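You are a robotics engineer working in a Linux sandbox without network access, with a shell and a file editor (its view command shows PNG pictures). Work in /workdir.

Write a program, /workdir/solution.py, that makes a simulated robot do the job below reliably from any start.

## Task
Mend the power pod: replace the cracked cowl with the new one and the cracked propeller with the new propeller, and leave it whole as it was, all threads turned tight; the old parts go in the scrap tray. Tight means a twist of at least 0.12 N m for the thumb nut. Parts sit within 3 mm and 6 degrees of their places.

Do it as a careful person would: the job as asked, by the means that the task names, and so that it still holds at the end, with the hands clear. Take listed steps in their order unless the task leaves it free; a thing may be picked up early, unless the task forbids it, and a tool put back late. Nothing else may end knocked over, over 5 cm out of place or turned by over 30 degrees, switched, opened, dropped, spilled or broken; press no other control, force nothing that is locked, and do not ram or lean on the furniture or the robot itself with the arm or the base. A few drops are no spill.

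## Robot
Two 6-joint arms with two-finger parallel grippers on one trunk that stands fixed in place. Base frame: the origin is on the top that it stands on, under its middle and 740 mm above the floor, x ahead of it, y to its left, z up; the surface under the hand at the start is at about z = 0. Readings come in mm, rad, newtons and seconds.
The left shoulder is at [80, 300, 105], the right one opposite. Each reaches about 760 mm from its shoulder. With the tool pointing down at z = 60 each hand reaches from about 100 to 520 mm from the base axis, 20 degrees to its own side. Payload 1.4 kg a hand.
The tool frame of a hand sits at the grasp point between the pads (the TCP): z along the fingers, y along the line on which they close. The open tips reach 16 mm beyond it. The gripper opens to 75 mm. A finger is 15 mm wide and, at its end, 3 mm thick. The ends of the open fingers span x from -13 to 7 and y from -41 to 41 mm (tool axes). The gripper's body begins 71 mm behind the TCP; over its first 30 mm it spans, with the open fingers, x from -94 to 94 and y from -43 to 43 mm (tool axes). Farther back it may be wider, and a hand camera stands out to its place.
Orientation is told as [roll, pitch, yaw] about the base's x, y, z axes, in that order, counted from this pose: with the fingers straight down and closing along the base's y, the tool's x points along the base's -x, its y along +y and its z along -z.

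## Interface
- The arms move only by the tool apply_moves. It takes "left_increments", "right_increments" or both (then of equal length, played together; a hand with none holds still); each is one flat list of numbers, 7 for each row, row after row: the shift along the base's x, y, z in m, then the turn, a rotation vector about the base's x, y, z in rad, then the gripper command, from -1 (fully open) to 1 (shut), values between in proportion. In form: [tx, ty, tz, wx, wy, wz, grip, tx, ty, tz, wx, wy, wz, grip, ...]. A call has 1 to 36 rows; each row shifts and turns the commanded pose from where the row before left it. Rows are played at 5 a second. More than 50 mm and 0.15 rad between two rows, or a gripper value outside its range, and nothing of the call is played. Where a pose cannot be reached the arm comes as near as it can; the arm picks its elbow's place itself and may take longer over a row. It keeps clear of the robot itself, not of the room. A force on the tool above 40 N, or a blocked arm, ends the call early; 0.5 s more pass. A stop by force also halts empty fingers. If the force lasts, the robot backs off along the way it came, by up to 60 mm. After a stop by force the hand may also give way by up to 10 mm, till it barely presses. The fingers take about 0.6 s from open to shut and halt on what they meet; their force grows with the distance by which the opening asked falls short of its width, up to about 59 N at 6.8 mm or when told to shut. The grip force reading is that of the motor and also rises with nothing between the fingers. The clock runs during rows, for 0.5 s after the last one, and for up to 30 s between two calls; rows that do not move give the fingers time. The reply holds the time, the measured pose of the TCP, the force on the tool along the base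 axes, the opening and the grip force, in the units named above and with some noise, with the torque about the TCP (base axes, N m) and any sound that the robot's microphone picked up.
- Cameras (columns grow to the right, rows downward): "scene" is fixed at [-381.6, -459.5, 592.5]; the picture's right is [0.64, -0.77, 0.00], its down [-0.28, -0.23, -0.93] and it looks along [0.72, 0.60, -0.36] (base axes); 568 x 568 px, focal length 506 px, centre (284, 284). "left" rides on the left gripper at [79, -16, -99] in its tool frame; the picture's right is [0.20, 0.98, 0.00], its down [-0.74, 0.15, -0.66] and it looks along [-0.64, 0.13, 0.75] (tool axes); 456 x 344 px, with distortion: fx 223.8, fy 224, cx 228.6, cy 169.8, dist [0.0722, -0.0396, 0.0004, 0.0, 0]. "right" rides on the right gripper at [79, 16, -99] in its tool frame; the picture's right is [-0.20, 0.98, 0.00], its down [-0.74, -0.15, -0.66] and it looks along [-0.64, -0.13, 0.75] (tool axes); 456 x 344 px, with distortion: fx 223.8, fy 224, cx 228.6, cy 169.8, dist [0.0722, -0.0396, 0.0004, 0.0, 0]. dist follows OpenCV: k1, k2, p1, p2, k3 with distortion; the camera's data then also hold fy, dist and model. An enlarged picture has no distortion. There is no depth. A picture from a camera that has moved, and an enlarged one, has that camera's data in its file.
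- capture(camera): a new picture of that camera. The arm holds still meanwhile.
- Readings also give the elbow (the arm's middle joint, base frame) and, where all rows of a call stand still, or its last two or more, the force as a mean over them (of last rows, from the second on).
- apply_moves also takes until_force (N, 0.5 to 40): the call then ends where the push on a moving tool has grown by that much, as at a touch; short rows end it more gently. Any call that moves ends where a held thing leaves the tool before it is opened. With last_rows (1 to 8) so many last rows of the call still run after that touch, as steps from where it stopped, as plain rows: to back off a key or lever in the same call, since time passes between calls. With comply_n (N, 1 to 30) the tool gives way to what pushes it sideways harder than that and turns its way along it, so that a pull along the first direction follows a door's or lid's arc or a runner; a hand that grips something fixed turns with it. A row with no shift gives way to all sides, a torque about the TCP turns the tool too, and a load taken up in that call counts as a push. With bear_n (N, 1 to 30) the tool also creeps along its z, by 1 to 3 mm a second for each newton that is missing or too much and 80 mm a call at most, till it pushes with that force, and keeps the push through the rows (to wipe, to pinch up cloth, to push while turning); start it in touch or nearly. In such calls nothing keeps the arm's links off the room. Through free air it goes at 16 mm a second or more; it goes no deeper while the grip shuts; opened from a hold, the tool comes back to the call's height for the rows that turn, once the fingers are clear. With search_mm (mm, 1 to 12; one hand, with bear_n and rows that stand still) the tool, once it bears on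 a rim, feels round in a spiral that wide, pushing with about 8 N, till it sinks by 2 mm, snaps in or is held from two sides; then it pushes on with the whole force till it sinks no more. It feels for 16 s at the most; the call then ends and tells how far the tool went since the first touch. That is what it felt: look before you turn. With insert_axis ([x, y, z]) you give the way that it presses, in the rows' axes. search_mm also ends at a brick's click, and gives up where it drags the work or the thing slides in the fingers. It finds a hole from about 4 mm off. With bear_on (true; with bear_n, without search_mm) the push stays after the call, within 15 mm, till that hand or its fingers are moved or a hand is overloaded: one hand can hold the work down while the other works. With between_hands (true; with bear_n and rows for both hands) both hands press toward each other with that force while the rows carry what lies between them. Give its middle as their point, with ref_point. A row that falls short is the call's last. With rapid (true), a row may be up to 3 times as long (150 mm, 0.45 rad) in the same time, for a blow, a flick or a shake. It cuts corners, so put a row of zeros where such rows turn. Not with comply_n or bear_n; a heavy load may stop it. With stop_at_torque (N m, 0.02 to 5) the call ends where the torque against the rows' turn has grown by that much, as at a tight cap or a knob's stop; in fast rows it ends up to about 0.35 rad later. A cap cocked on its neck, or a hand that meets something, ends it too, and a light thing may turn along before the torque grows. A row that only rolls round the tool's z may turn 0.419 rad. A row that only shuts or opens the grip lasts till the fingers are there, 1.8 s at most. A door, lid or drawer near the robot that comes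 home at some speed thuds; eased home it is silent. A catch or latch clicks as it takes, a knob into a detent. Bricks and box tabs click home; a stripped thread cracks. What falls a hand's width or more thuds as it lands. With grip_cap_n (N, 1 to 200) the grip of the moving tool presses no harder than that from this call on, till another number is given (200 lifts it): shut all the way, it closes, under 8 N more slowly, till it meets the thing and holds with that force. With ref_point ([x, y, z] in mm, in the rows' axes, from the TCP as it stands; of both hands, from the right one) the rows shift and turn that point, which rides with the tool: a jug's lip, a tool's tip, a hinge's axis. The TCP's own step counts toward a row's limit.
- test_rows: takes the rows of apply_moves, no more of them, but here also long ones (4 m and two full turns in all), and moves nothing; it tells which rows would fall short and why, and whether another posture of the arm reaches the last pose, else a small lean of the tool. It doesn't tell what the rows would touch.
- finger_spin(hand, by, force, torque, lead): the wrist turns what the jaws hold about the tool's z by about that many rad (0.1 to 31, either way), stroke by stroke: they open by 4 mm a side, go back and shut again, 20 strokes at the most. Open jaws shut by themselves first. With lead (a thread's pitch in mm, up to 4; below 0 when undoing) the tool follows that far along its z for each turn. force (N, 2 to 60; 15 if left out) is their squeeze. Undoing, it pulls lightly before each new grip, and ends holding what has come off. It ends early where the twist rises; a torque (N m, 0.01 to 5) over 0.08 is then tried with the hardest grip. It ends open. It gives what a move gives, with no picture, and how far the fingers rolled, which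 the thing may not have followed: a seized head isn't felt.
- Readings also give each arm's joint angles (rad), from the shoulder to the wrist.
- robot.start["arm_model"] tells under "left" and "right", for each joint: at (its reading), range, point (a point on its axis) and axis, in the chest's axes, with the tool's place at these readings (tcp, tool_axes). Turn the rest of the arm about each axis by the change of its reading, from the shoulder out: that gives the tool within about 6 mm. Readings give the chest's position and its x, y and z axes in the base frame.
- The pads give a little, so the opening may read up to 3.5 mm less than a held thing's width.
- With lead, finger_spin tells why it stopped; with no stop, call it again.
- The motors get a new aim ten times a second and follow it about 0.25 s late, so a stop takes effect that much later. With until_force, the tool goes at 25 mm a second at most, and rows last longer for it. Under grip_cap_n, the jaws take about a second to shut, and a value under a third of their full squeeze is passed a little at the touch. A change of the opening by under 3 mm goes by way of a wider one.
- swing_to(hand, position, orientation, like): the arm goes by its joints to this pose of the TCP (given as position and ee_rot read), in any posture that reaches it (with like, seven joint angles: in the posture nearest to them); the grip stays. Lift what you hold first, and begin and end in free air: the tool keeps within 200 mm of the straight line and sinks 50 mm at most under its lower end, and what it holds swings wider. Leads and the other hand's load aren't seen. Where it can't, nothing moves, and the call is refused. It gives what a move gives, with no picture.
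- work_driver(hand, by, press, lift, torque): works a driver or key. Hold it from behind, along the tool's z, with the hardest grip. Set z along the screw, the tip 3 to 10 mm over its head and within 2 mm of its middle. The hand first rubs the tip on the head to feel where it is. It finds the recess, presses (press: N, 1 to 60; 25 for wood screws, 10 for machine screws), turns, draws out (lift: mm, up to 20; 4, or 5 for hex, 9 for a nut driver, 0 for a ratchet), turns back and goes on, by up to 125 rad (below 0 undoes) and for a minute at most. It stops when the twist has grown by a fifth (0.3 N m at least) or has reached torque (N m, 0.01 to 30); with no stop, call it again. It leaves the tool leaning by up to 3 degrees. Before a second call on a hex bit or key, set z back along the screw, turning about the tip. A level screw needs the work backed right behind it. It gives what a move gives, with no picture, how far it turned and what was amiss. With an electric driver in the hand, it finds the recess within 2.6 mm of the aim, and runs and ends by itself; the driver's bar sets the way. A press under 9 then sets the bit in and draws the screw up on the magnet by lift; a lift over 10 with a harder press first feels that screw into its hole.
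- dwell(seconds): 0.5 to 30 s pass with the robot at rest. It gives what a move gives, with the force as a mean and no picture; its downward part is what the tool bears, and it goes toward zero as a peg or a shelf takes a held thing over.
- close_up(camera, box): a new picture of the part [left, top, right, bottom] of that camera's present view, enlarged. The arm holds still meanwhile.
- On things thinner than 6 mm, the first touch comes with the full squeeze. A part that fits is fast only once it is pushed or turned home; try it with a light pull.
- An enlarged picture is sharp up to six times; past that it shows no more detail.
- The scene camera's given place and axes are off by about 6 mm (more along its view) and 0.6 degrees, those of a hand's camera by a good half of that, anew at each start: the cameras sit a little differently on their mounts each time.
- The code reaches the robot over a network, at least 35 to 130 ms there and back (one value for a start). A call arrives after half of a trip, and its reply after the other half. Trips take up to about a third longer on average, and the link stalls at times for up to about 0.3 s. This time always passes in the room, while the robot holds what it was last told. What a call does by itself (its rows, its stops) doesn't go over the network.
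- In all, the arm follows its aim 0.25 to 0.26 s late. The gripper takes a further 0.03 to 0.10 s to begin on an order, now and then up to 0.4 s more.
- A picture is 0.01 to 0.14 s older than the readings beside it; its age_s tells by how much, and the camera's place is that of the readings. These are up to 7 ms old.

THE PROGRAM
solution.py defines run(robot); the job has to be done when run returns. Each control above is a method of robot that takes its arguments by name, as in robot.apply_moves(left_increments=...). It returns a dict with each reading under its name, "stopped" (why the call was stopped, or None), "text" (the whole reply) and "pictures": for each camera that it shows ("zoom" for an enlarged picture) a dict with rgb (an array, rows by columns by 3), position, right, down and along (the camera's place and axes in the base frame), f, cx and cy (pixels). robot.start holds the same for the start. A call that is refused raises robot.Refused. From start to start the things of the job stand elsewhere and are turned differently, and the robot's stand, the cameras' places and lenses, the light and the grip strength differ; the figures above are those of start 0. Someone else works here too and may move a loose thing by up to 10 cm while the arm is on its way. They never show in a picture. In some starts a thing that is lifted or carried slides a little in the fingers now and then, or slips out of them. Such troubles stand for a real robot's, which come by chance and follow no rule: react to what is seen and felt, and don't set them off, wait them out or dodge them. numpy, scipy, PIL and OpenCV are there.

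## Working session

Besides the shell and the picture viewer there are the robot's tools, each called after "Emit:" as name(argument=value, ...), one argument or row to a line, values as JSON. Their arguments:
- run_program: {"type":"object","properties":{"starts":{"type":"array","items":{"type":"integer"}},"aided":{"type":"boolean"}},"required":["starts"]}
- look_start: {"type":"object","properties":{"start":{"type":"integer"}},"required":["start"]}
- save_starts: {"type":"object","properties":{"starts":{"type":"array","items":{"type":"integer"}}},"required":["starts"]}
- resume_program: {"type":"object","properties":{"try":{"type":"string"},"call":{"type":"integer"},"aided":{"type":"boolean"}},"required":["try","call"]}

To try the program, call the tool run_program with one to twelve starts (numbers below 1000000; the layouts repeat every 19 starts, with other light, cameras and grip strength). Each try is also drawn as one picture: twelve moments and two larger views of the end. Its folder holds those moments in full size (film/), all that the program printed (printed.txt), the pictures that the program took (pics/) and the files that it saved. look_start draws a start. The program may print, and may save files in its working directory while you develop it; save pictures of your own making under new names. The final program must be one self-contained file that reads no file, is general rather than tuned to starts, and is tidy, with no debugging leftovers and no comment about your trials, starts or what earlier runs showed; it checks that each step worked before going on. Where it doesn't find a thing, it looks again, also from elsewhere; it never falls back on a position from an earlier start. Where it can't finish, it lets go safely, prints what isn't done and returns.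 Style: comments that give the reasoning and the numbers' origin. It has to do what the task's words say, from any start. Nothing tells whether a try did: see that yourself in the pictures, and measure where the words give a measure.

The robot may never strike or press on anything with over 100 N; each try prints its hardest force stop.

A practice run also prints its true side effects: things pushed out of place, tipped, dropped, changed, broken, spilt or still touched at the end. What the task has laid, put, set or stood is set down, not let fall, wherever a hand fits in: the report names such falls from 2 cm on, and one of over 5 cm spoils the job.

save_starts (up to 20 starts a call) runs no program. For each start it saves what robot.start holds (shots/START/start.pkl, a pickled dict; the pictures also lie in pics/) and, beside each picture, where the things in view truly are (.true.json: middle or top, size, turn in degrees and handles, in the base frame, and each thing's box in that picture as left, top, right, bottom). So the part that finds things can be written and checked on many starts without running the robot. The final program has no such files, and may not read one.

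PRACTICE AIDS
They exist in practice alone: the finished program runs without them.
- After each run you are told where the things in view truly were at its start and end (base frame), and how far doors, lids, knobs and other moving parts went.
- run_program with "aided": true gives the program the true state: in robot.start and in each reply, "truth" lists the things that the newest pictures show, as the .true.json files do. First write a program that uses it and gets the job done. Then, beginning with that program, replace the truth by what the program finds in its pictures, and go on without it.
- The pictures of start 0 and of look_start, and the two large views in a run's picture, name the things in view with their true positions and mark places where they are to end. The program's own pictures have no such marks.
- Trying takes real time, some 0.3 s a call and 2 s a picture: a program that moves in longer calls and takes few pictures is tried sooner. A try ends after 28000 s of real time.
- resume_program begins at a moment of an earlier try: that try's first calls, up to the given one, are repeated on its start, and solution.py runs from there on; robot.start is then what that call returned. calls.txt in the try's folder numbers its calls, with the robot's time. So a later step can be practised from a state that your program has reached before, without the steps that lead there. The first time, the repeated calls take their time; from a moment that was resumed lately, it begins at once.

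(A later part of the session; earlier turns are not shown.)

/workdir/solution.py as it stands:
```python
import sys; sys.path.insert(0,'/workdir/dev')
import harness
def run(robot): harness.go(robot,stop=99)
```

```bash
cd /workdir; cat dev/src/50_bench.py; cat dev/harness.py
```

```text
# -------------------------------------------------------------------- bench

POD, TABLE, SCRAP, HAND = "on the pod", "on the table", "in the scrap tray", "in the hand"

# Bounds of log(R/G), log(G/B) and log(G) over those of the wooden table, as sampled from pictures of the parts.
RED = (0.7, 9), (-0.6, 0.2), (-3, 0.5)
ORANGE = (0.3, 0.95), (0.25, 9), (-2.5, 0.6)
YELLOW = (-0.25, 0.22), (0.75, 9), (-1.2, 9)
BRASS = (-0.15, 0.4), (0.25, 1.3), (-2, 0.5)
GREEN = (-9, -0.4), (-0.25, 0.4), (-1.5, 1)
WHITE = (-0.4, -0.08), (-0.8, -0.15), (-0.4, 9)
GREY = (-0.4, -0.08), (-0.8, -0.13), (-1.2, 1)
BLACK = (-0.4, -0.08), (-0.8, -0.13), (-3, -0.5)


class Thing:
    """A loose thing: how it looks, how it is gripped, and where it is."""

    def __init__(self, name, body, tint, place, seat=0.0, level=1.5, floor=0.0):
        self.name, self.body, self.tint, self.place = name, body, np.array(tint), place
        self.seat = seat            # the height of its foot on the pod
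        self.level = level          # how far over its foot the fingertips grip it
        self.floor = floor          # the height of what it lies on
        self.pose = None

    @property
    def flat(self):
        return self.level < 5

    @property
    def opening(self):
        """Of the fingers round it. Those round a hub stay narrow enough to land on the propeller's rest, 32 mm wide."""
        return self.body.width + (9 if isinstance(self.body, Propeller) else 16)

    @property
    def headroom(self):
        """How far the hand rises from its grip till the fingertips are clear of it and the camera sees it whole."""
        return max(30, self.body.height - self.level + 10)

    def fills(self, gap):
        """Under the full squeeze the gap reads about 1.5 mm less than the part is wide."""
        return abs(2 * self.body.radius_at(self.level) - 1.5 - gap) < 2.5

    def __str__(self):
        return self.name


class Bench:
    """What is known of the things on the table, and the looking that keeps it true."""

    # Views of the stand that calibrate an arm: height, lean, turn, and angle off the fingers' way.
    SIGHTINGS = [(210, 8, 0, 26), (170, 0, 0, 38), (190, 20, 0, 18), (190, 10, 45, 24), (190, 10, -45, 24), (180, 0, 0, 32)]
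    # Places to look at when a thing is sought; each view spans about 500 by 250 mm of the table.
    SURVEY = np.array(list(product((210, 350, 480), (-480, -240, 0, 240, 480), [0.0])))

    def __init__(self, robot):
        self.scene = SceneCamera(robot)
        self.arms = [Arm(robot, "left"), Arm(robot, "right")]
        self.arm = None             # the one at work
        self.stand = None
        # The cone is gripped over the blades, a cowl low enough to be on its straight wall.
        self.cone = Thing("cone", CONE, WHITE, POD, seat=99.0, level=12.5)
        self.nut = Thing("thumb nut", NUT, BRASS, POD, seat=114.0, level=3.0)
        self.washer = Thing("washer", WASHER, GREY, POD, seat=108.0)
        self.old_propeller = Thing("cracked propeller", OLD_PROPELLER, GREY, POD, seat=99.0)
        self.backplate = Thing("backplate", BACKPLATE, BLACK, POD, seat=91.0)
        self.old_cowl = Thing("cracked cowl", OLD_COWL, RED, POD, seat=36.0, level=18.0)
        self.new_cowl = Thing("new cowl", NEW_COWL, YELLOW, TABLE, seat=36.0, level=18.0)
        self.new_propeller = Thing("new propeller", NEW_PROPELLER, ORANGE, TABLE, seat=99.0, floor=15.0)
        self.tray = Thing("scrap tray", TRAY, GREEN, TABLE)
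        self.things = [self.cone, self.nut, self.washer, self.old_propeller, self.backplate, self.old_cowl,
                       self.new_cowl, self.new_propeller, self.tray]

    def seated(self, thing, yaw=None):
        """A part's pose on the pod. The blades lie along the stand, as in the leaflet's view from above."""
        return upright(self.stand[:3, 3] + thing.seat * Z, yaw_of(self.stand) if yaw is None else yaw)

    def pod(self):
        """The pod as it stands, in the stand's frame, without the blades, which may have turned."""
        parts = [(thing.body, frame(thing.seat * Z)) for thing in self.things
                 if thing.place == POD and not isinstance(thing.body, Propeller)]
        return Group([(STAND, frame()), *MOTOR, *SHAFT, *parts])

    def bodies(self, but=None, places=(POD, TABLE, SCRAP)):
        found = [(thing.body, thing.pose) for thing in self.things
                 if thing is not but and thing.pose is not None and thing.place in places]
        if self.stand is not None and POD in places:
            found += [(body, self.stand @ pose) for body, pose in [(STAND, frame()), *MOTOR, *SHAFT]]
        return found

    # The arms

    def arms_for(self, *points):
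        return sorted(self.arms, key=lambda arm: max(norm((point - arm.foot)[:2]) for point in points))

    def use(self, arm):
        """Only one arm works at a time; the other waits on its own side."""
        if self.arm not in (None, arm):
            self.withdraw()
        self.arm = arm
        if self.stand is not None and not arm.sightings:
            self.calibrate()

    def withdraw(self):
        arm = self.arm
        aside = np.sign(arm.foot[1]) * 25 * DEG
        arm.travel(arm.at_height(frame(arm.foot + 210 * heading(aside), tool_axes(aside, 0)), arm.CRUISE), arm.OPEN)

    def calibrate(self):
        """Sight the stand from several sides. The first arm to do so also settles where the stand is."""
        arm, mounted = self.arm, False
        first = not any(other.sightings for other in self.arms)
        for height, *angles in self.SIGHTINGS * 2:
            goal = arm.facing(self.stand[:3, 3] + 40 * Z, height, *np.radians(angles))
            arm.move(goal, pace=25) if arm.sightings else arm.travel(goal, arm.OPEN)
            mounted = mounted or arm.find_mount()
            pod = self.pod()
            view = arm.look(corners_of(pod, self.stand, 5 if arm.sightings else 45))
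            if arm.sightings:
                fit = track(view, pod, self.stand, 10, 1.5 * DEG, 1.5 * DEG)
            else:
                # The wrist's readings may be off by up to 10 degrees, which tilts and turns the whole view.
                across = heading(arm.azimuth(self.stand[:3, 3]) + np.pi / 2)
                guesses = [about(self.stand[:3, 3] + 50 * Z, (pitch * across + turn * Z) * DEG) @ self.stand
                           for pitch in (-6, 0, 6) for turn in (-7, 0, 7)]
                fit = best(track(view, pod, guess, 60, 4 * DEG, 4 * DEG, tries=1) for guess in guesses)
            if fit.share > 0.5:
                arm.note_sighting(view, fit)
                self.stand = arm.calibrate(self.stand, first)
            if len(arm.sightings) == len(self.SIGHTINGS):
                return
        arm.sightings = []
        raise Trouble(f"the {arm.name} hand's camera does not make out the pod")

    def sight_pod(self):
        """Take out what error the arm's model has left, here at the pod."""
        arm = self.arm
        view = arm.look(carry(self.stand, list(product((-45, 45), (-48, 48), (10, 150)))))
        blades = [(thing.body, thing.pose) for thing in (self.old_propeller, self.new_propeller) if thing.place == POD]
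        fit = track(view, self.pod(), self.stand, 5, 0.3 * DEG, 0.3 * DEG, blades, tries=2)
        if fit.share > 0.45:
            arm.local = self.stand @ inverse(fit.pose) @ arm.local

    # Finding things

    def examine(self, camera, thing, guess, slack):
        """Take a close-up of where the thing should be; its pose if it is there, else None."""
        body = thing.body
        view = camera.look(corners_of(body, guess, slack))
        turns = np.arange(12) * body.period / 12 if body.period else [0.0]
        fit = best(track(view, body, guess @ upright((0, 0, 0), turn), slack, 0.7 * DEG, 6 * DEG if body.period else None,
                         self.bodies(but=thing), tries=1 if body.period else 3) for turn in turns)
        # A single straight edge would fit well and yet leave the place open.
        if fit.share < 0.55 or fit.count < 20 or np.linalg.eigvalsh(fit.information[:2, :2])[0] < 0.3:
            return None
        middle = centre_of(body, fit.pose)
        sight = middle - view.eye
        # From afar the size in the picture tells the distance less well than the known height does.
        shift = sight * (guess[2, 3] - fit.pose[2, 3]) / sight[2] if norm(sight) > 260 else 0
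        return upright(fit.pose[:3, 3] + shift, yaw_of(guess) + wrap(yaw_of(fit.pose) - yaw_of(guess), np.pi))

    def likely_places(self, camera, thing):
        """Rough poses for the patches of the thing's colour and size in a whole picture."""
        view, body, places = camera.look(), thing.body, []
        for pixels in patches(view, camera.tints(view), thing.tint):
            spots = view.at_height(pixels, thing.floor + body.high[2] / 2)
            middle = spots.mean(0)
            size = norm(np.ptp(pixels, axis=0)) / view.scale(middle) / norm(body.high - body.low)
            if 0.2 < size < 1.6 and middle[0] > 0 and min(norm((middle - arm.foot)[:2]) for arm in self.arms) < 640:
                long_way = np.linalg.eigh(np.cov(spots[:, :2].T))[1][:, 1]
                places.append(upright(np.r_[middle[:2], thing.floor], bearing(long_way) - np.pi / 2))
        if thing.pose is not None:
            places.sort(key=lambda pose: norm(pose[:3, 3] - thing.pose[:3, 3]))
        return places[:4]

    def outlooks(self, thing):
        """The cameras to look for a thing with, each put in its place first: nearest to where it last was, then all over."""
        last = None if thing.pose is None else thing.pose[:3, 3] * (1, 1, 0)
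        if last is not None and self.arm:
            yield self.aimed_at(last)
        yield self.scene
        around = last if last is not None else self.SURVEY.mean(0) if self.stand is None else self.stand[:3, 3]
        for target in sorted(self.SURVEY, key=lambda target: norm(target - around)):
            if not self.arm or (norm(target - self.arm.foot) > 540 and not self.arm.held):
                self.use(self.arms_for(target)[0])
            if norm(target - self.arm.foot) <= 540:
                yield self.aimed_at(target)
        yield self.scene

    def aimed_at(self, target):
        arm = self.arm
        arm.travel(arm.facing(target), None if arm.held else arm.OPEN)
        return arm

    def search(self, thing):
        for camera in self.outlooks(thing):
            for guess in self.likely_places(camera, thing):
                pose = self.examine(camera, thing, guess, np.clip(norm(thing.body.high) / 2, 15, 50))
                if pose is not None:
                    return self.note(thing, pose)
        raise Trouble(f"the {thing} is nowhere to be seen")

    def note(self, thing, pose):
        if thing is self.tray and thing.pose is not None:
            pose = upright(pose[:3, 3], yaw_of(thing.pose) + wrap(yaw_of(pose) - yaw_of(thing.pose), np.pi))
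            for scrap in self.things:
                if scrap.place == SCRAP:
                    scrap.pose = pose @ inverse(thing.pose) @ scrap.pose
        thing.pose = pose

    def in_tray(self, point):
        return box_distance(carry(inverse(self.tray.pose), point) * (1, 1, 0), TRAY.high[:2], TRAY.height) < 0

    def take_stock(self):
        """Find the pod, calibrate the nearer arm on it, and find the new parts and the tray."""
        pod = Thing("pod", self.pod(), RED, TABLE)
        self.search(pod)
        self.stand = pod.pose
        self.use(self.arms_for(self.stand[:3, 3])[0])
        for thing in self.things:
            if thing.place == POD:
                thing.pose = self.seated(thing)
        # The scene camera is off by a centimetre or two; the stand, now well known, tells by how much.
        seen = self.examine(self.scene, pod, self.stand, 30)
        if seen is not None:
            self.scene.lens.pose = frame(self.stand[:3, 3] - seen[:3, 3]) @ self.scene.lens.pose
        for thing in (self.new_cowl, self.new_propeller, self.tray):
            self.search(thing)

    def is_bare(self, spot, radius):
        """Whether the hand's camera shows nothing but table round a spot."""
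        view = self.arm.look()
        tints = self.arm.tints(view)
        points = spot + np.array([(x, y, 0) for x, y in product(np.linspace(-radius, radius, 21), repeat=2)
                                  if np.hypot(x, y) <= radius])
        u, v = view.pixels(points[view.visible(points)]).astype(int).T
        other = (abs(tints[v, u]) > (0.13, 0.18, 1.0)).any(1)
        return len(other) > 0.3 * len(points) and other.mean() < 0.04
# development harness: logs every fit, pickles the job at each step
import sys,pickle,os,time,traceback; sys.path.insert(0,'/workdir/dev')
import numpy as np, cv2, core
from core import *
from dbg import overlay,ps
from PIL import Image
np.set_printoptions(precision=1,suppress=True,linewidth=200)
LOG=None; SHOTS=[]; T0=time.time()
def log(*a):
    global LOG
    if LOG is None: LOG=open('log.txt','w')
    print(f'[{R.n} {R.t:.0f}s]',*a,file=LOG,flush=True)
class Rb:
    def __init__(s,robot,n=0): s._r=robot; s.n=n; s.start=robot.start; s.Refused=robot.Refused; s.t=0; s.truth=robot.start.get('truth')
    def __getattr__(s,k):
        if k.startswith('__'): raise AttributeError(k)
        f=getattr(s._r,k)
        def g(**kw):
            s.n+=1; r=f(**kw); s.t=r.get('time_s',s.t)
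            if r.get('truth'): s.truth=r['truth']
            if k=='apply_moves':
                h='right' if 'right_increments' in kw else 'left'; rows=len(kw[h+'_increments'])//7
                extra={a:v for a,v in r.items() if a not in('text','pictures','truth','time_s','stopped','arm_model') and not a.startswith(('left_','right_','chest','stopped')) and 'joints allow' not in a}
                fr=[x.name for x in traceback.extract_stack()[:-1] if x.filename.endswith('core.py') and x.name not in('play','follow','work','transfer','<genexpr>')]
                arm=JOB.arms[h=='right']; q=np.array(r[h+'_joint angles'])[arm.used]
                log('    mv','/'.join(fr[-3:]),rows,ps(arm.true_pose(q)),'F',np.array(r[h+'_force']),'Tz',r[h+'_torque'][2],'gap',r[h+'_finger_gap'],r['stopped'] or '',extra or '')
            return r
        return g
    def __getstate__(s): return {'n':s.n}
def true(name):
    for t in R.truth or []:
        if name.split()[-1] in t['name'] and (len(name.split())==1 or name.split()[0] in t['name']) and 'centre' in t and 'rest' not in t['name']: return f"TRUE {t['centre'][:2]} z{t.get('foot_top_z')} yaw {t.get('yaw')} tilt {t.get('tilt')}"
    return ''
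FITS=[]
_track=core.track
def track_(view,body,guess,*a,**k):
    f=_track(view,body,guess,*a,**k); FITS.append((view,body,guess,f,a,k)); return f
core.track=track_
def flush(tag):
    groups={}
    for x in FITS: groups.setdefault(id(x[0]),[]).append(x)
    FITS.clear()
    for g in groups.values():
        v,b,guess,f,a,k=max(g,key=lambda x:x[3].share*x[3].count)
        n=len(SHOTS); SHOTS.append(tag); os.makedirs('fits',exist_ok=True)
        im=overlay(v,[(b,f.pose)],1); cv2.putText(im,f'{n} {tag} {f.share:.2f}',(3,14),0,0.5,(255,0,255),1); Image.fromarray(im).save(f'fits/{n:03d}.jpg',quality=88)
        v2=pickle.loads(pickle.dumps(v)); v2.rgb=v2.rgb.astype(np.uint8); pickle.dump((tag,v2,b,guess,f,a,k),open(f'fits/{n:03d}.pkl','wb'))
        log(f'  fit {n}',tag,f'{f.share:.2f}/{f.count:.0f}',ps(f.pose),'d',difference(f.pose,guess)[:3])
def hook(cls,name,after=None,before=None):
    old=getattr(cls,name)
    def new(self,*a,**k):
        if before: before(self,*a,**k)
        r=None
        try: r=old(self,*a,**k); return r
        finally:
            if after: after(self,r,*a,**k)
    setattr(cls,name,new)
hook(Bench,'examine',lambda s,r,cam,th,*a:(flush(f'ex {cam.name} {th}'),log('   ->',None if r is None else ps(r),true(th.name))))
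hook(Bench,'sight_pod',lambda s,r:flush('pod'))
hook(Arm,'find_mount',lambda s,r:flush('mount'))
hook(Arm,'note_sighting',lambda s,r,*a:flush('cal'))
hook(Bench,'calibrate',lambda s,r:(flush('calfail'),log('CAL',s.arm.name,np.degrees(s.arm.errors[:6]),s.arm.errors[6:9],ps(s.stand))))
hook(Job,'check_hold',lambda s,r:(flush('hold'),s.arm.held and log('   grasp',ps(s.arm.grasp),'room',ps(s.arm.pose@s.arm.grasp),true(s.arm.held.name))))
hook(Job,'plan',lambda s,r,th,d:log('PLAN',th,d,None if r is None else ps(th.pose@inverse(r))))
hook(Job,'stroke',lambda s,r,*a:r and log('STROKE',np.degrees(r[1:])))
hook(Bench,'is_bare',lambda s,r,*a:log('  bare',r,a))
hook(Bench,'likely_places',lambda s,r,cam,th:log('  likely',cam.name,th,[p[:2,3].round() for p in r or []]))
hook(Job,'recover',before=lambda s:log('RECOVER',sys.exc_info()[1]))
def save(s,th,d):
    k=12-len(s.steps); pickle.dump(s,open(f'state{k}.pkl','wb')); log('STEP',k,th,d,f'real {time.time()-T0:.0f}')
    if k>=STOP: raise SystemExit
hook(Job,'transfer',before=save)
STOP=99
def go(robot,state=None,stop=99,main=None):
    global R,JOB,STOP
    STOP=stop; R=Rb(robot)
    try:
        if state:
            JOB=pickle.load(open('/workdir/runs/'+state+'.pkl','rb')); R.n=JOB.scene.robot.n
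            for c in [JOB.scene,*JOB.arms]: c.robot=R
            JOB.take_stock=lambda:None; Job.__getstate__=lambda s:{k:v for k,v in s.__dict__.items() if k!='take_stock'}
        else: JOB=Job(R)
        if main: main(JOB)
        else:
            try: JOB.work()
            except Trouble as t: print('Stopped:',t); log('STOPPED',t)
    except SystemExit: pass
    log('END',f'real {time.time()-T0:.0f}')
```

```bash
cd /workdir; cat dev/src/10_geometry.py dev/src/20_bodies.py dev/src/25_parts.py
```

```text
from collections import namedtuple
from itertools import product

import cv2
import numpy as np
from scipy.ndimage import gaussian_filter1d
from scipy.optimize import least_squares

X, Y, Z = np.eye(3)
DEG = np.pi / 180


class Trouble(Exception):
    """A step did not work; the text says which."""


# ---------------------------------------------------------------- geometry
# Lengths are in mm, angles in rad, and a pose is a 4 x 4 matrix.

def rotation(vector):
    return cv2.Rodrigues(np.asarray(vector, float))[0]


def rotvec(matrix):
    """The rotation vector of a matrix, exact for tiny turns too."""
    skew = np.array([matrix[2, 1] - matrix[1, 2], matrix[0, 2] - matrix[2, 0], matrix[1, 0] - matrix[0, 1]]) / 2
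    sine, cosine = np.linalg.norm(skew), (np.trace(matrix[:3, :3]) - 1) / 2
    if cosine < -0.9:
        return cv2.Rodrigues(np.ascontiguousarray(matrix[:3, :3]))[0].ravel()
    return skew * (np.arctan2(sine, cosine) / sine if sine > 1e-12 else 1)


def frame(place=(0, 0, 0), axes=np.eye(3)):
    pose = np.eye(4)
    pose[:3, :3], pose[:3, 3] = axes, place
    return pose


def frame_of(place, columns):
    """A pose from axes that were rounded for printing."""
    u, _, v = np.linalg.svd(np.array(columns, float).T)
    return frame(place, u @ v)


def upright(place, yaw=0.0):
    return frame(place, rotation(yaw * Z))


def about(point, vector, shift=(0, 0, 0)):
    """The motion that turns by a rotation vector round a point, then shifts."""
    axes = rotation(vector)
    return frame(point - axes @ point + shift, axes)


def inverse(pose):
    return frame(-pose[:3, 3] @ pose[:3, :3], pose[:3, :3].T)


def carry(pose, points):
    return np.asarray(points, float) @ pose[:3, :3].T + pose[:3, 3]


def difference(to, since):
    """Shift and rotation vector, along the outer axes, from one pose to another."""
    return np.r_[to[:3, 3] - since[:3, 3], rotvec(to[:3, :3] @ since[:3, :3].T)]


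def stepped(pose, step):
    return frame(pose[:3, 3] + step[:3], rotation(step[3:]) @ pose[:3, :3])


def norm(vectors):
    return np.linalg.norm(vectors, axis=-1)


def unit(vectors):
    return vectors / (norm(vectors)[..., None] + 1e-12)


def heading(angle):
    return np.stack([np.cos(angle), np.sin(angle), np.zeros_like(angle)], -1)


def bearing(vector):
    return np.arctan2(vector[1], vector[0])


def wrap(angle, period=2 * np.pi):
    return (angle + period / 2) % period - period / 2


def yaw_of(pose):
    """The bearing of a body's x, or the bearing that a hand faces."""
    return bearing(np.cross(pose[:3, 1], Z))


def lifted(pose, height):
    return frame(height * Z) @ pose


def tilt_of(pose):
    return np.arccos(np.clip(pose[2, 2], -1, 1))


def tool_axes(yaw, lean):
    """Fingers down, leaning toward the bearing yaw about the line on which they close."""
    return rotation(yaw * Z) @ rotation(-lean * Y) @ np.diag([-1.0, 1.0, -1.0])


# ------------------------------------------------------------------ bodies
# A body tells which of its edges to look for and which points lie inside it (to
# reckon what it hides). An edge point is a row of 12: place, tangent, outward
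# direction and cue. The cue is the direction in log(R, G, B) in which the colour
# changes from outside to inside; logarithms make it blind to exposure and colour
# cast. A cue of zeros takes any edge.

ANY = np.zeros(3)
BRIGHTER = np.ones(3) / np.sqrt(3)
DARKER = -BRIGHTER
BLUER = np.array([-0.5, 0.0, 0.85])
REDDER = np.array([0.6, -0.7, -0.3])
YELLOWER = np.array([0.35, 0.35, -0.85])
ORANGER = np.array([0.7, -0.1, -0.7])
GREENER = np.array([-0.85, 0.45, 0.25])
WHITER = np.array([0.0, 0.3, 0.95])


def edge_rows(places, tangents, outward, cue):
    return np.hstack(np.broadcast_arrays(np.atleast_2d(places), tangents, outward, cue))


def line(start, end, outward, cue, count):
    start, end = np.array(start, float), np.array(end, float)
    return edge_rows(np.linspace(start, end, count), unit(end - start), np.array(outward, float), cue)


def ring(centre, radius, cue, count, inward=False):
    out = heading(np.arange(count) * 2 * np.pi / count)
    return edge_rows(np.array(centre) + radius * out, np.cross(Z, out), -out if inward else out, cue)


def box_distance(points, half, top):
    return np.maximum((abs(points[..., :2]) - half).max(-1), points[..., 2] - top)


class Turned:
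    """A body of revolution round its z, with its foot at z = 0."""

    period = 0.0                # the turn after which it looks the same again; 0 for any turn

    def __init__(self, profile, cue, bore=0.0):
        self.cue, self.bore = cue, bore
        self.levels, self.radii = np.array(profile, float).T
        self.height, self.width = self.levels[-1], 2 * self.radii.max()
        self.low, self.high = np.array([-self.width / 2, -self.width / 2, 0]), np.array([self.width / 2, self.width / 2, self.height])

    def radius_at(self, level):
        return np.interp(level, self.levels, self.radii)

    def inside(self, points, margin):
        z = points[..., 2]
        return (z > -margin) & (z < self.height + margin) & (norm(points[..., :2]) < self.radius_at(z) + margin)

    def distance(self, points):
        return np.maximum(norm(points[..., :2]) - self.width / 2, points[..., 2] - self.height)

    def edges(self, eye):
        return np.vstack([self.flanks(eye), self.end(eye, 0.0, -1), self.end(eye, self.height, 1)])

    def end(self, eye, level, side):
        """The rim of the foot (side -1) or of the top (side 1), and the bore in it."""
        rim = ring(Z * level, self.radius_at(level), self.cue, 48)
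        sight = unit(eye - rim[:, :3])
        face_seen = side * sight[:, 2] > 0
        wall_seen = (sight * self.wall_normals(rim[:, 6:9], level)).sum(1) > 0
        # Between two faces of the same part only the shading tells an edge.
        rim[face_seen & wall_seen, 9:] = ANY
        rim[~face_seen & wall_seen, 6:9] = side * Z
        rim = rim[face_seen | wall_seen]
        return np.vstack([rim, ring(Z * level, self.bore / 2, ANY, 24)]) if self.bore and face_seen.all() else rim

    def slope_at(self, level):
        low, high = np.maximum(level - 0.3, 0), np.minimum(level + 0.3, self.height)
        return (self.radius_at(high) - self.radius_at(low)) / (high - low)

    def wall_normals(self, outward, level):
        return unit(outward - np.multiply.outer(self.slope_at(level), Z))

    def flanks(self, eye):
        """The two lines along which the sight grazes the wall."""
        levels = np.linspace(0, self.height, int(np.clip(self.height / 2, 5, 26)) + 2)[1:-1]
        radii, slopes = self.radius_at(levels), self.slope_at(levels)
        cosine = (radii + slopes * (eye[2] - levels)) / max(norm(eye[:2]), 1e-6)
        rows = []
        for side in (-1, 1):
            out = heading(bearing(eye) + side * np.arccos(np.clip(cosine, -1, 1)))
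            places = radii[:, None] * out + levels[:, None] * Z
            normals = self.wall_normals(out, levels)
            rows.append(edge_rows(places, np.cross(normals, unit(eye - places)), normals, self.cue)[abs(cosine) < 0.97])
        return np.vstack(rows)


class Cone(Turned):
    """Half an ellipsoid, with a notch for each blade in its foot, along its y."""
    period = np.pi
    NOTCH, NOTCH_TOP = 30 * DEG, 10.0

    def __init__(self):
        super().__init__([(50 * np.sin(a), 23.1 * np.cos(a)) for a in np.linspace(0, 1.52, 20)], WHITER)

    def edges(self, eye):
        rows = np.vstack([self.flanks(eye), self.end(eye, 0.0, -1)])
        cut = (rows[:, 2] < self.NOTCH_TOP) & (abs(unit(rows[:, :2])[:, 1]) > np.cos(self.NOTCH))
        return np.vstack([rows[~cut], self.notches(eye)])

    def notches(self, eye):
        rows = []
        for middle in (np.pi / 2, -np.pi / 2):
            out = heading(middle + np.linspace(-0.85, 0.85, 12) * self.NOTCH)
            rows.append(edge_rows(out * self.radius_at(self.NOTCH_TOP) + Z * self.NOTCH_TOP, np.cross(Z, out), -Z, BRIGHTER))
            for side in (-1, 1):
                out = heading(middle + side * self.NOTCH)
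                rows.append(line(out * self.radius_at(1) + Z, out * self.radius_at(9) + 9 * Z, side * np.cross(out, Z), BRIGHTER, 9))
        rows = np.vstack(rows)
        return rows[(unit(rows[:, :2]) * unit(eye - rows[:, :3])[:, :2]).sum(1) > 0.08]


class Propeller(Turned):
    """A hub with two twisted blades along its y."""
    period = np.pi
    STATIONS = np.array([8.0, 22.0, 34.0, 46.0, 58.0, 70.0, 82.0, 92.0, 98.0])
    HALF_WIDTHS = np.array([3.8, 5.15, 6.85, 9.0, 9.3, 8.65, 6.75, 4.55, 1.5])
    RISES = np.array([2.3, 3.0, 3.3, 3.35, 2.95, 2.05, 1.25, 0.7, 0.1])     # of one edge; the other drops as much

    def __init__(self, cue):
        super().__init__([(0, 9), (9, 9)], cue, bore=6.5)
        self.low, self.high = np.array([-9.3, -98.0, 0.0]), np.array([9.3, 98.0, 9.0])

    def blade(self, along, across):
        """The point of a blade at that y; across runs from -1 at one edge to 1 at the other."""
        width, rise = (np.interp(abs(along), self.STATIONS, values) for values in (self.HALF_WIDTHS, self.RISES))
        return np.stack([across * width, along, self.height / 2 - np.sign(along) * across * rise], -1)

    def inside(self, points, margin):
        width = np.interp(abs(points[..., 1]), self.STATIONS, self.HALF_WIDTHS)
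        level = self.blade(points[..., 1], points[..., 0] / width)[..., 2]
        return super().inside(points, margin) | ((abs(points[..., 0]) < width + margin) & (abs(points[..., 2] - level) < 0.7)
                                                 & (abs(points[..., 1]) < self.high[1]))

    def distance(self, points):
        return box_distance(points, self.high[:2], self.height)

    def edges(self, eye):
        along = np.r_[-96:-11:3.0, 12:97:3.0]
        return np.vstack([super().edges(eye)] + [
            edge_rows(self.blade(along, side), unit(self.blade(along + 0.5, side) - self.blade(along - 0.5, side)),
                      unit(self.blade(along, side) - self.blade(along, 0)), self.cue) for side in (-1, 1)])


def box_outline(eye, half, foot, top, cue, count, corner=4.0):
    """The outline of an upright box: the foot of each side that faces the eye, the top of the others."""
    rows = []
    for out in (X, -X, Y, -Y):
        along = np.cross(Z, out)
        depth, span = abs(out[:2]) @ half, (abs(along[:2]) @ half - corner) * along
        faces = eye @ out > depth
        middle = out * depth + Z * (foot if faces else top)
        rows.append(line(middle - span, middle + span, -Z if faces else out, cue, count))
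    return np.vstack(rows)


class Tray:
    """The scrap tray, with its long side along its y."""
    period, height, FLOOR = np.pi, 30.0, 4.0
    low, high = np.array([-75.0, -125.0, 0.0]), np.array([75.0, 125.0, 30.0])

    def inside(self, points, margin):
        return np.zeros(points.shape[:-1], bool)

    def distance(self, points):
        """From its wall, which is 3 mm thick."""
        return np.maximum(abs((abs(points[..., :2]) - self.high[:2] + 1.5).max(-1)) - 1.5, points[..., 2] - self.height)

    def edges(self, eye):
        return box_outline(eye, self.high[:2], 0.0, self.height, GREENER, 30, corner=18.0)


class Stand:
    """The pod's stand: a dark board with four screws, and on two cheeks a pale plate."""
    period = np.pi
    BOARD, BOARD_TOP = np.array([54.8, 74.8]), 12.0
    PLATE, PLATE_FOOT, PLATE_TOP = np.array([38.0, 40.0]), 32.0, 36.0
    SCREWS, SCREW_RADIUS = np.array([43.0, 63.0, 13.0]), 4.0
    low, high = np.r_[-BOARD, 0], np.r_[BOARD, PLATE_TOP]

    def inside(self, points, margin):
        z = points[..., 2]
        return (z > 14) & (z < self.PLATE_TOP + margin) & (abs(points[..., :2]) < self.PLATE + margin).all(-1)

    def distance(self, points):
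        return np.minimum(box_distance(points, self.BOARD, self.BOARD_TOP), box_distance(points, self.PLATE, self.PLATE_TOP))

    def edges(self, eye):
        return np.vstack([*(ring(self.SCREWS * (a, b, 1), self.SCREW_RADIUS, BLUER, 12) for a in (-1, 1) for b in (-1, 1)),
                          box_outline(eye, self.PLATE, self.PLATE_FOOT, self.PLATE_TOP, BRIGHTER, 22),
                          box_outline(eye, self.BOARD, 0.0, self.BOARD_TOP, DARKER, 10)])


class Fingers:
    """Both fingers in the tool frame, as their outlines show in the hand's own camera."""
    NEAR, TIP = 5.85, 15.3                                  # the side toward the camera; the flat end
    LEVELS = np.array([-70.0, -40.0, -12.2, TIP])
    THICKNESS = np.array([32.0, 18.5, 7.15, 2.3])
    FAR = np.array([-71.6, -48.8, -27.7, -6.8])             # the sloping side

    def __init__(self, gap):
        self.gap = gap
        self.low = np.array([self.FAR[0], -gap / 2 - self.THICKNESS[0], self.LEVELS[0]])
        self.high = np.array([self.NEAR, gap / 2 + self.THICKNESS[0], self.TIP])

    def inside(self, points, margin):
        x, z = points[..., 0], points[..., 2]
        depth = abs(points[..., 1]) - self.gap / 2
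        return ((z < self.TIP + margin) & (x < self.NEAR + margin) & (x > np.interp(z, self.LEVELS, self.FAR) - margin)
                & (depth > -margin) & (depth < np.interp(z, self.LEVELS, self.THICKNESS) + margin))

    def edges(self, eye):
        rows = []
        for side in (-1, 1):
            def near(z):
                return self.NEAR, side * (self.gap / 2 + np.interp(z, self.LEVELS, self.THICKNESS)), z

            def far(z):
                return np.interp(z, self.LEVELS, self.FAR), side * self.gap / 2, z

            pad = side * self.gap / 2
            rows += [line(near(12), near(-9), side * Y, DARKER, 14), line(near(-15), near(-35), side * Y, DARKER, 8),
                     line(far(13), far(-12), -X, DARKER, 14),
                     line((-4.5, pad, self.TIP), (3.5, pad, self.TIP), Z, DARKER, 6)]
        return np.vstack(rows)

    def hull(self):
        """Points on the underside of the whole hand: fingers, the plate they slide on, and the camera."""
        fingers = [(x, side * (self.gap / 2 + np.interp(z, self.LEVELS, self.THICKNESS) * depth), z)
                   for z in np.linspace(self.LEVELS[0], self.TIP, 10) for side in (-1, 1) for depth in (0, 1)
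                   for x in np.linspace(np.interp(z, self.LEVELS, self.FAR), self.NEAR, 5)]
        plate = product(np.linspace(-94, 50, 16), np.linspace(-1, 1, 15) * (self.gap / 2 + 35), [-68])
        camera = product(np.linspace(60, 100, 5), np.linspace(-36, 36, 8), [-79])
        return np.array([*fingers, *plate, *camera])


class Group:
    """Bodies that keep their places to each other, taken as one."""
    period = np.pi

    def __init__(self, members):
        self.members = members
        corners = np.vstack([corners_of(body, pose) for body, pose in members])
        self.low, self.high = corners.min(0), corners.max(0)

    def edges(self, eye):
        return np.vstack([placed_edges(pose, body.edges(carry(inverse(pose), eye))) for body, pose in self.members])


def placed_edges(pose, rows):
    axes = pose[:3, :3].T
    return np.hstack([carry(pose, rows[:, :3]), rows[:, 3:6] @ axes, rows[:, 6:9] @ axes, rows[:, 9:]])


def centre_of(body, pose):
    return carry(pose, (body.low + body.high) / 2)


def corners_of(body, pose, margin=0.0):
    return carry(pose, list(product(*zip(body.low - margin, body.high + margin))))


def distance_to(body, pose, points):
    """How far the nearest of the points is beside the upright body or above it."""
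    return body.distance(carry(inverse(pose), points)).min()


def hides(body, pose, points, eye, margin):
    """Which of the points the body hides from the eye: their sight lines are sampled inside its box."""
    if isinstance(body, Group):
        return np.any([hides(member, pose @ place, points, eye, margin) for member, place in body.members], 0)
    local, eye = carry(inverse(pose), points), carry(inverse(pose), eye)
    sight = unit(eye - local)
    crossings = (np.array([body.low - 1, body.high + 1])[:, None] - local) / (sight + 1e-9)
    first = np.maximum(crossings.min(0).max(1), 0.8 + 2 * max(margin, 0))
    last = np.minimum(crossings.max(0).min(1), norm(eye - local) - 20)
    hidden = last > first
    along = np.linspace(first[hidden], last[hidden], 40).T
    hidden[hidden] = body.inside(local[hidden, None] + along[..., None] * sight[hidden, None], margin).any(1)
    return hidden


# The parts, as measured in close-ups; heights are over the table.
STAND, TRAY, CONE = Stand(), Tray(), Cone()
COWL_PROFILE = [(0, 28.4), (26, 28.4), (35, 27.5), (41, 26.5), (46, 25.1), (51, 23.5)]
OLD_COWL, NEW_COWL = Turned(COWL_PROFILE, REDDER, bore=24.7), Turned(COWL_PROFILE, YELLOWER, bore=24.7)
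OLD_PROPELLER, NEW_PROPELLER = Propeller(BLUER), Propeller(ORANGER)
BACKPLATE = Turned([(0, 23), (8, 23)], DARKER, bore=6.5)
WASHER = Turned([(0, 11.5), (6, 11.45)], ANY, bore=6.6)
NUT = Turned([(0, 10.55), (10.4, 10.55), (11.1, 10.03)], YELLOWER, bore=6.3)
SHAFT_TIP = 128.2
MOTOR = [(Turned([(0, 14.6), (22, 14.6)], BLUER), frame(56 * Z))]
SHAFT = [(Turned([(0, 8), (12, 8)], ANY), frame(78 * Z)),
         (Turned([(0, 2.95), (36.2, 2.95), (37.2, 2)], ANY), frame(91 * Z))]
```

```bash
cd /workdir; cat dev/src/30_vision.py; cat dev/build.py; cat dev/ed.py; cat dev/mont.py; grep -n "def overlay" -A25 dev/dbg.py
```

```text
# ------------------------------------------------------------------ vision

Fit = namedtuple("Fit", "pose share count information")


class View:
    """A picture and the pose of its camera (x right, y down, z along the sight)."""

    def __init__(self, picture, pose=None):
        self.rgb = picture["rgb"].astype(np.float32)
        self.size = np.array(self.rgb.shape[1::-1])
        self.focal = np.array([picture["f"], picture.get("fy", picture["f"])])
        self.middle = np.array([picture["cx"], picture["cy"]])
        self.distortion = np.array(picture.get("dist", np.zeros(5)), float)
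        self.told = frame_of(picture["position"], [picture["right"], picture["down"], picture["along"]])
        self.pose = self.told if pose is None else pose
        self.blockers = []

    @property
    def eye(self):
        return self.pose[:3, 3]

    def pixels(self, points):
        local = carry(inverse(self.pose), points)
        flat = local[..., :2] / np.maximum(local[..., 2:], 1.0)
        # The lens polynomial turns back far outside the picture, so it is held there.
        square = np.minimum((flat ** 2).sum(-1, keepdims=True), 1.8)
        return self.middle + self.focal * flat * (1 + self.distortion[0] * square + self.distortion[1] * square ** 2)

    def rays(self, pixels):
        bent = flat = (np.asarray(pixels, float) - self.middle) / self.focal
        for _ in range(5):
            square = (flat ** 2).sum(-1, keepdims=True)
            flat = bent / (1 + self.distortion[0] * square + self.distortion[1] * square ** 2)
        return unit(np.concatenate([flat, np.ones_like(flat[..., :1])], -1) @ self.pose[:3, :3].T)

    def at_height(self, pixels, height):
        rays = self.rays(pixels)
        return self.eye + rays * (height - self.eye[2]) / np.minimum(rays[..., 2:], -0.02)

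    def within(self, pixels, border=3):
        return ((pixels > border) & (pixels < self.size - border)).all(-1)

    def colours(self, pixels):
        # Pixel centres lie at half numbers.
        return cv2.remap(self.rgb, (pixels - 0.5).astype(np.float32), None, cv2.INTER_LINEAR,
                         borderMode=cv2.BORDER_REPLICATE)

    def scale(self, point):
        """Pixels a millimetre at that point."""
        return self.focal[0] / max((point - self.eye) @ self.pose[:3, 2], 20.0)

    def visible(self, points, others=()):
        seen = self.within(self.pixels(points))
        for body, pose in [*self.blockers, *others]:
            if seen.any():
                seen[seen] = ~hides(body, pose, points[seen], self.eye, 0.8)
        return seen

    def outline(self, body, pose, others=()):
        """The body's edge points that show, placed in the room."""
        rows = placed_edges(pose, body.edges(carry(inverse(pose), self.eye)))
        rows = rows[self.visible(rows[:, :3], others)]
        return rows[~hides(body, pose, rows[:, :3], self.eye, -0.3)] if len(rows) else rows

    def normals(self, rows):
        pixels = self.pixels(rows[:, :3])
        along, out = (self.pixels(rows[:, :3] + 0.1 * rows[:, k:k + 3]) - pixels for k in (3, 6))
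        normals = unit(along[:, ::-1] * (1, -1))
        return pixels, normals * np.where((normals * out).sum(1) < 0, -1, 1)[:, None]

    def find_edges(self, pixels, normals, cues, width):
        """For each point the offset of the likeliest edge along its normal, and a weight from 0 to 1."""
        steps = np.arange(-np.ceil(width) - 4, np.ceil(width) + 4.1, 0.5)
        across = pixels[:, None] + steps[:, None] * normals[:, None]
        along = (normals[:, ::-1] * (1, -1))[:, None]
        colours = sum(self.colours(across + k * along) for k in (-1, 0, 1)) / 3
        change = -2 * gaussian_filter1d(colours, 1.6, axis=1, order=1)
        strength = norm(change)
        score = edge_score(change / (gaussian_filter1d(colours, 2, axis=1) + 25), cues[:, None])
        peak = np.zeros(strength.shape, bool)
        peak[:, 1:-1] = (strength[:, 1:-1] >= strength[:, :-2]) & (strength[:, 1:-1] > strength[:, 2:])
        # Changes under 2 % a pixel are grain; from 10 % on, all edges count alike.
        weight = np.where(peak & (score > 0.02) & (abs(steps) <= width), np.tanh(score / 0.1), 0)
        best = (weight * np.exp(-0.5 * (steps / width) ** 2)).argmax(1).clip(1, len(steps) - 2)
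        index = np.arange(len(pixels))
        before, top, after = (strength[index, best + k] for k in (-1, 0, 1))
        fraction = np.clip(0.25 * (before - after) / np.minimum(before - 2 * top + after, -1e-6), -0.5, 0.5)
        return steps[best] + fraction, weight[index, best]


def edge_score(change, cues):
    return np.where(cues.any(-1), (change * cues).sum(-1), 0.7 * norm(change))


def rough_places(view, body, pose, others, reach, count):
    """Slide the outline over the picture, up to reach mm each way; the best few poses and the step in pixels."""
    rows = view.outline(body, pose, others)
    if len(rows) < 10:
        return [], 0
    centre = centre_of(body, pose)
    scale, distance = view.scale(centre), norm(centre - view.eye)
    step = max(1.5, min(reach * scale / 9, 6.0))
    picture = np.log(cv2.GaussianBlur(view.rgb, (0, 0), 0.7 * step) + 25)
    slopes = [cv2.Sobel(picture, -1, 1 - k, k) * step / 8 for k in (0, 1)]
    rows = rows[::1 + len(rows) // 130]
    pixels, normals = view.normals(rows)
    middle = view.pixels(centre)
    span = np.arange(-int(reach * scale / step), int(reach * scale / step) + 1) * step
    shifts = np.stack(np.meshgrid(span, span), -1).reshape(-1, 2)
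    size = max(norm(pixels - middle).max(), 10.0)
    half = min(int(min(reach, 15.0) / distance * size / (1.5 * step) + 0.5), 3)
    found = []
    for growth in 1 + np.arange(-half, half + 1) * 1.5 * step / size:
        spots = middle + (pixels - middle) * growth + shifts[:, None]
        u, v = np.moveaxis(spots.astype(int).clip(0, view.size - 1), -1, 0)
        change = -(slopes[0][v, u] * normals[:, :1] + slopes[1][v, u] * normals[:, 1:])
        scores = (np.tanh(np.maximum(edge_score(change, rows[:, 9:]), 0) / 0.15) * view.within(spots)).sum(1)
        found += [(scores[k], shifts[k], growth) for k in np.argsort(-scores)[:12 * count]]
    chosen = []
    for _, shift, growth in sorted(found, key=lambda entry: -entry[0]):
        if len(chosen) < count and all(norm(shift - other) > 2.5 * step for other, _ in chosen):
            chosen.append((shift, growth))
    return [frame(view.eye + view.rays(middle + shift) * distance / growth - centre) @ pose
            for shift, growth in chosen], step


def refine(view, body, pose, guess, prior, others, widths):
    """Gauss-Newton on the distances to the picture's edges, in ever narrower bands, with outliers played down."""
    for width in widths:
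        rows = view.outline(body, pose, others)
        if len(rows) < 10:
            return Fit(pose, 0.0, 0, np.zeros((6, 6)))
        pixels, normals = view.normals(rows)
        offsets, weights = view.find_edges(pixels, normals, rows[:, 9:], width)
        pull = np.stack([((view.pixels(rows[:, :3] + 0.1 * axis) - pixels) * normals).sum(1) / 0.1
                         for axis in (X, Y, Z)], 1)
        jacobian = np.hstack([pull, np.cross(rows[:, :3] - pose[:3, 3], pull)])
        strayed, step = difference(pose, guess), np.zeros(6)
        for round_ in range(5):
            misses = offsets - jacobian @ step
            trust = weights / (1 + (misses / (width / (1.5 if round_ == 0 else 3.5))) ** 2) ** 2
            # Neighbouring points err alike, so each counts as good to one pixel only.
            information = jacobian.T @ (trust[:, None] * jacobian)
            step = np.linalg.solve(information + prior, jacobian.T @ (trust * offsets) - prior @ strayed)
        pose = stepped(pose, step)
    near = max(1.0, 0.2 * view.scale(pose[:3, 3]))
    hits = np.minimum(2.5 * weights, 1) * (abs(offsets - jacobian @ step) < near)
    return Fit(pose, hits.mean(), hits.sum(), information)


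def track(view, body, guess, slack, lean, turn=None, others=(), tries=3):
    """Fit a body's pose to a picture, from a guess good to slack mm, lean rad of tilt and turn rad about its z.

    The fit's share is the part of the visible outline that lies on an edge of the picture."""
    axis = guess[:3, 2]
    prior = np.zeros((6, 6))
    prior[:3, :3] = np.eye(3) * (2 / slack) ** 2
    prior[3:, 3:] = (np.eye(3) - np.outer(axis, axis)) / lean ** 2 + np.outer(axis, axis) / (turn or 1e-4) ** 2
    starts, step = rough_places(view, body, guess, others, slack, tries)
    widths = (2.5 * step + 1, 1.6 * step + 1, 3.5, 2.5, 2)
    return best([Fit(guess, 0.0, 0, np.zeros((6, 6))), *(refine(view, body, pose, guess, prior, others, widths) for pose in starts)])


def best(fits):
    return max(fits, key=lambda fit: fit.share * fit.count)


class Camera:
    """Each camera has a colour cast of its own, so it learns the table's colour and tells things by the difference."""
    TABLE = np.array(list(product(range(100, 401, 15), range(-630, 631, 15), [0.0])))

    def __init__(self, robot, name):
        self.robot, self.name = robot, name
        self.lens = View(robot.start["pictures"][name])
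        self.table_tints = np.zeros((0, 3))

    def shoot(self, points):
        """A picture, enlarged to these points of the room if any are given and lie in view."""
        reply = None
        if points is not None:
            pixels, size = self.lens.pixels(points), self.lens.size
            low, high = np.maximum(pixels.min(0) - 4, 0), np.minimum(pixels.max(0) + 4, size)
            half = np.maximum((high - low) / 2, size / 12)          # past six times no more detail shows
            middle = np.clip((low + high) / 2, half, size - half)
            if (high - low).min() > 4:
                reply = self.robot.close_up(camera=self.name, box=np.r_[middle - half, middle + half].tolist())
        reply = reply or self.robot.capture(camera=self.name)
        return View(next(iter(reply["pictures"].values())))

    def tints(self, view):
        """log(R/G), log(G/B) and log(G) of each pixel of a whole picture, less those of the table."""
        tints = np.log(cv2.GaussianBlur(view.rgb, (0, 0), 0.8) + 6) @ np.array([[1, 0, 0], [-1, 1, 1], [0, -1, 0]])
        u, v = view.pixels(self.TABLE[view.visible(self.TABLE)]).astype(int).T
        self.table_tints = np.vstack([self.table_tints, tints[v, u]])
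        return tints - (np.median(self.table_tints, 0) if len(self.table_tints) else np.median(tints, (0, 1)))


class SceneCamera(Camera):
    def __init__(self, robot):
        super().__init__(robot, "scene")

    def look(self, points=None):
        view = self.shoot(points)
        view.pose = frame(self.lens.eye - view.eye) @ view.told
        return view


def patches(view, tints, bounds):
    """The pixels of each connected patch whose tint lies within the bounds, largest first; the hand is left out."""
    mask = ((tints > bounds[:, 0]) & (tints < bounds[:, 1])).all(-1)
    coarse = np.stack(np.meshgrid(*(np.arange(2, side, 4) for side in view.size)), -1)
    behind = view.eye + 400 * view.rays(coarse.reshape(-1, 2))
    for body, pose in view.blockers:
        hand = hides(body, pose, behind, view.eye, 2.0).reshape(coarse.shape[:2]).astype(np.uint8)
        mask &= cv2.resize(hand, mask.shape[::-1], interpolation=cv2.INTER_NEAREST) == 0
    _, labels, stats, _ = cv2.connectedComponentsWithStats(mask.astype(np.uint8))
    order = [k for k in np.argsort(-stats[:, cv2.CC_STAT_AREA]) if k and stats[k, cv2.CC_STAT_AREA] >= 12]
    return [np.argwhere(labels == k)[:, ::-1] + 0.5 for k in order[:30]]
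import sys,glob,os
d=os.path.dirname(os.path.abspath(__file__))
src=''.join(open(f).read() for f in sorted(glob.glob(d+'/src/*.py')))
open(d+'/core.py','w').write(src)
if len(sys.argv)>1 and sys.argv[1]=='final': open(d+'/../solution.py','w').write(src)
def sub(f,a,b,n=1):
    s=open('/workdir/dev/src/'+f).read(); assert a in s,(f,a); open('/workdir/dev/src/'+f,'w').write(s.replace(a,b,n))
def cut(f,a,b,new=''):
    s=open('/workdir/dev/src/'+f).read(); i=s.index(a); j=s.index(b,i) if b else len(s); open('/workdir/dev/src/'+f,'w').write(s[:i]+new+s[j:])
import sys,glob
from PIL import Image,ImageDraw
def mont(fs,out,cols=3,scale=1):
    ims=[Image.open(f).convert('RGB') if isinstance(f,str) else Image.fromarray(f) for f in fs]
    ims=[i.resize((int(i.width*scale),int(i.height*scale)),Image.LANCZOS) for i in ims] if scale!=1 else ims
    w=max(i.width for i in ims);h=max(i.height for i in ims)
    W=Image.new('RGB',(w*min(cols,len(ims)),h*((len(ims)+cols-1)//cols)))
    for k,(i,f) in enumerate(zip(ims,fs)):
        ImageDraw.Draw(i).text((3,3),f.split('/')[-1][:-4] if isinstance(f,str) else str(k),fill=(0,255,255)); W.paste(i,((k%cols)*w,(k//cols)*h))
    W.save(out)
if __name__=='__main__':
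    cols=int(sys.argv[1]); scale=float(sys.argv[2]); mont(sys.argv[3:],'/tmp/m.png',cols,scale)
9:def overlay(view,items,k=2,others=()):
10-    im=cv2.resize(view.rgb.astype(np.uint8),None,fx=k,fy=k,interpolation=cv2.INTER_CUBIC)
11-    for i,(b,p) in enumerate(items):
12-        rows=view.outline(b,p,others)
13-        for u in view.pixels(rows[:,:3])*k: cv2.circle(im,(int(u[0]),int(u[1])),1 if k>1 else 0,[(0,255,255),(0,255,0),(255,0,255)][i%3],-1)
14-    return im
15-def ps(T):
16-    from scipy.spatial.transform import Rotation as Rot
17-    R=T[:3,:3] if T[2,2]>0 else T[:3,:3]@np.diag([-1,1,-1])
18-    return f"{T[:3,3].round(1)} {Rot.from_matrix(R).as_euler('xyz',degrees=True).round(1)}"
19-class Wrap:
20-    """counts calls, prints replies"""
21-    def __init__(s,robot,n=0,loud=False): s._r=robot; s.n=n; s.start=robot.start; s.Refused=robot.Refused; s.loud=loud; s.truth=robot.start.get('truth')
22-    def __getattr__(s,k):
23-        if k.startswith('__'): raise AttributeError(k)
24-        f=getattr(s._r,k)
25-        def g(**kw):
26-            s.n+=1; r=f(**kw); s.last=r
27-            if r.get('truth'): s.truth=r['truth']
28-            if 'left_position' in r:
29-                h='right' if 'right_increments' in kw or kw.get('hand')=='right' else 'left'
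30-                extra={a:v for a,v in r.items() if a not in('text','pictures','truth','time_s','stopped','arm_model') and not a.startswith(('left_','right_','chest')) and 'joints allow' not in a}
31-                if s.loud or extra or r['stopped']: print(f'#{s.n}',k[:5],r['time_s'],r[h+'_position'],'F',r[h+'_force'],'T',r[h+'_torque'],'gap',r[h+'_finger_gap'],r[h+'_gripper_force'],r['stopped'] or '',extra or '')
32-            return r
33-        return g
34-    def __getstate__(s): return {'n':s.n}
```

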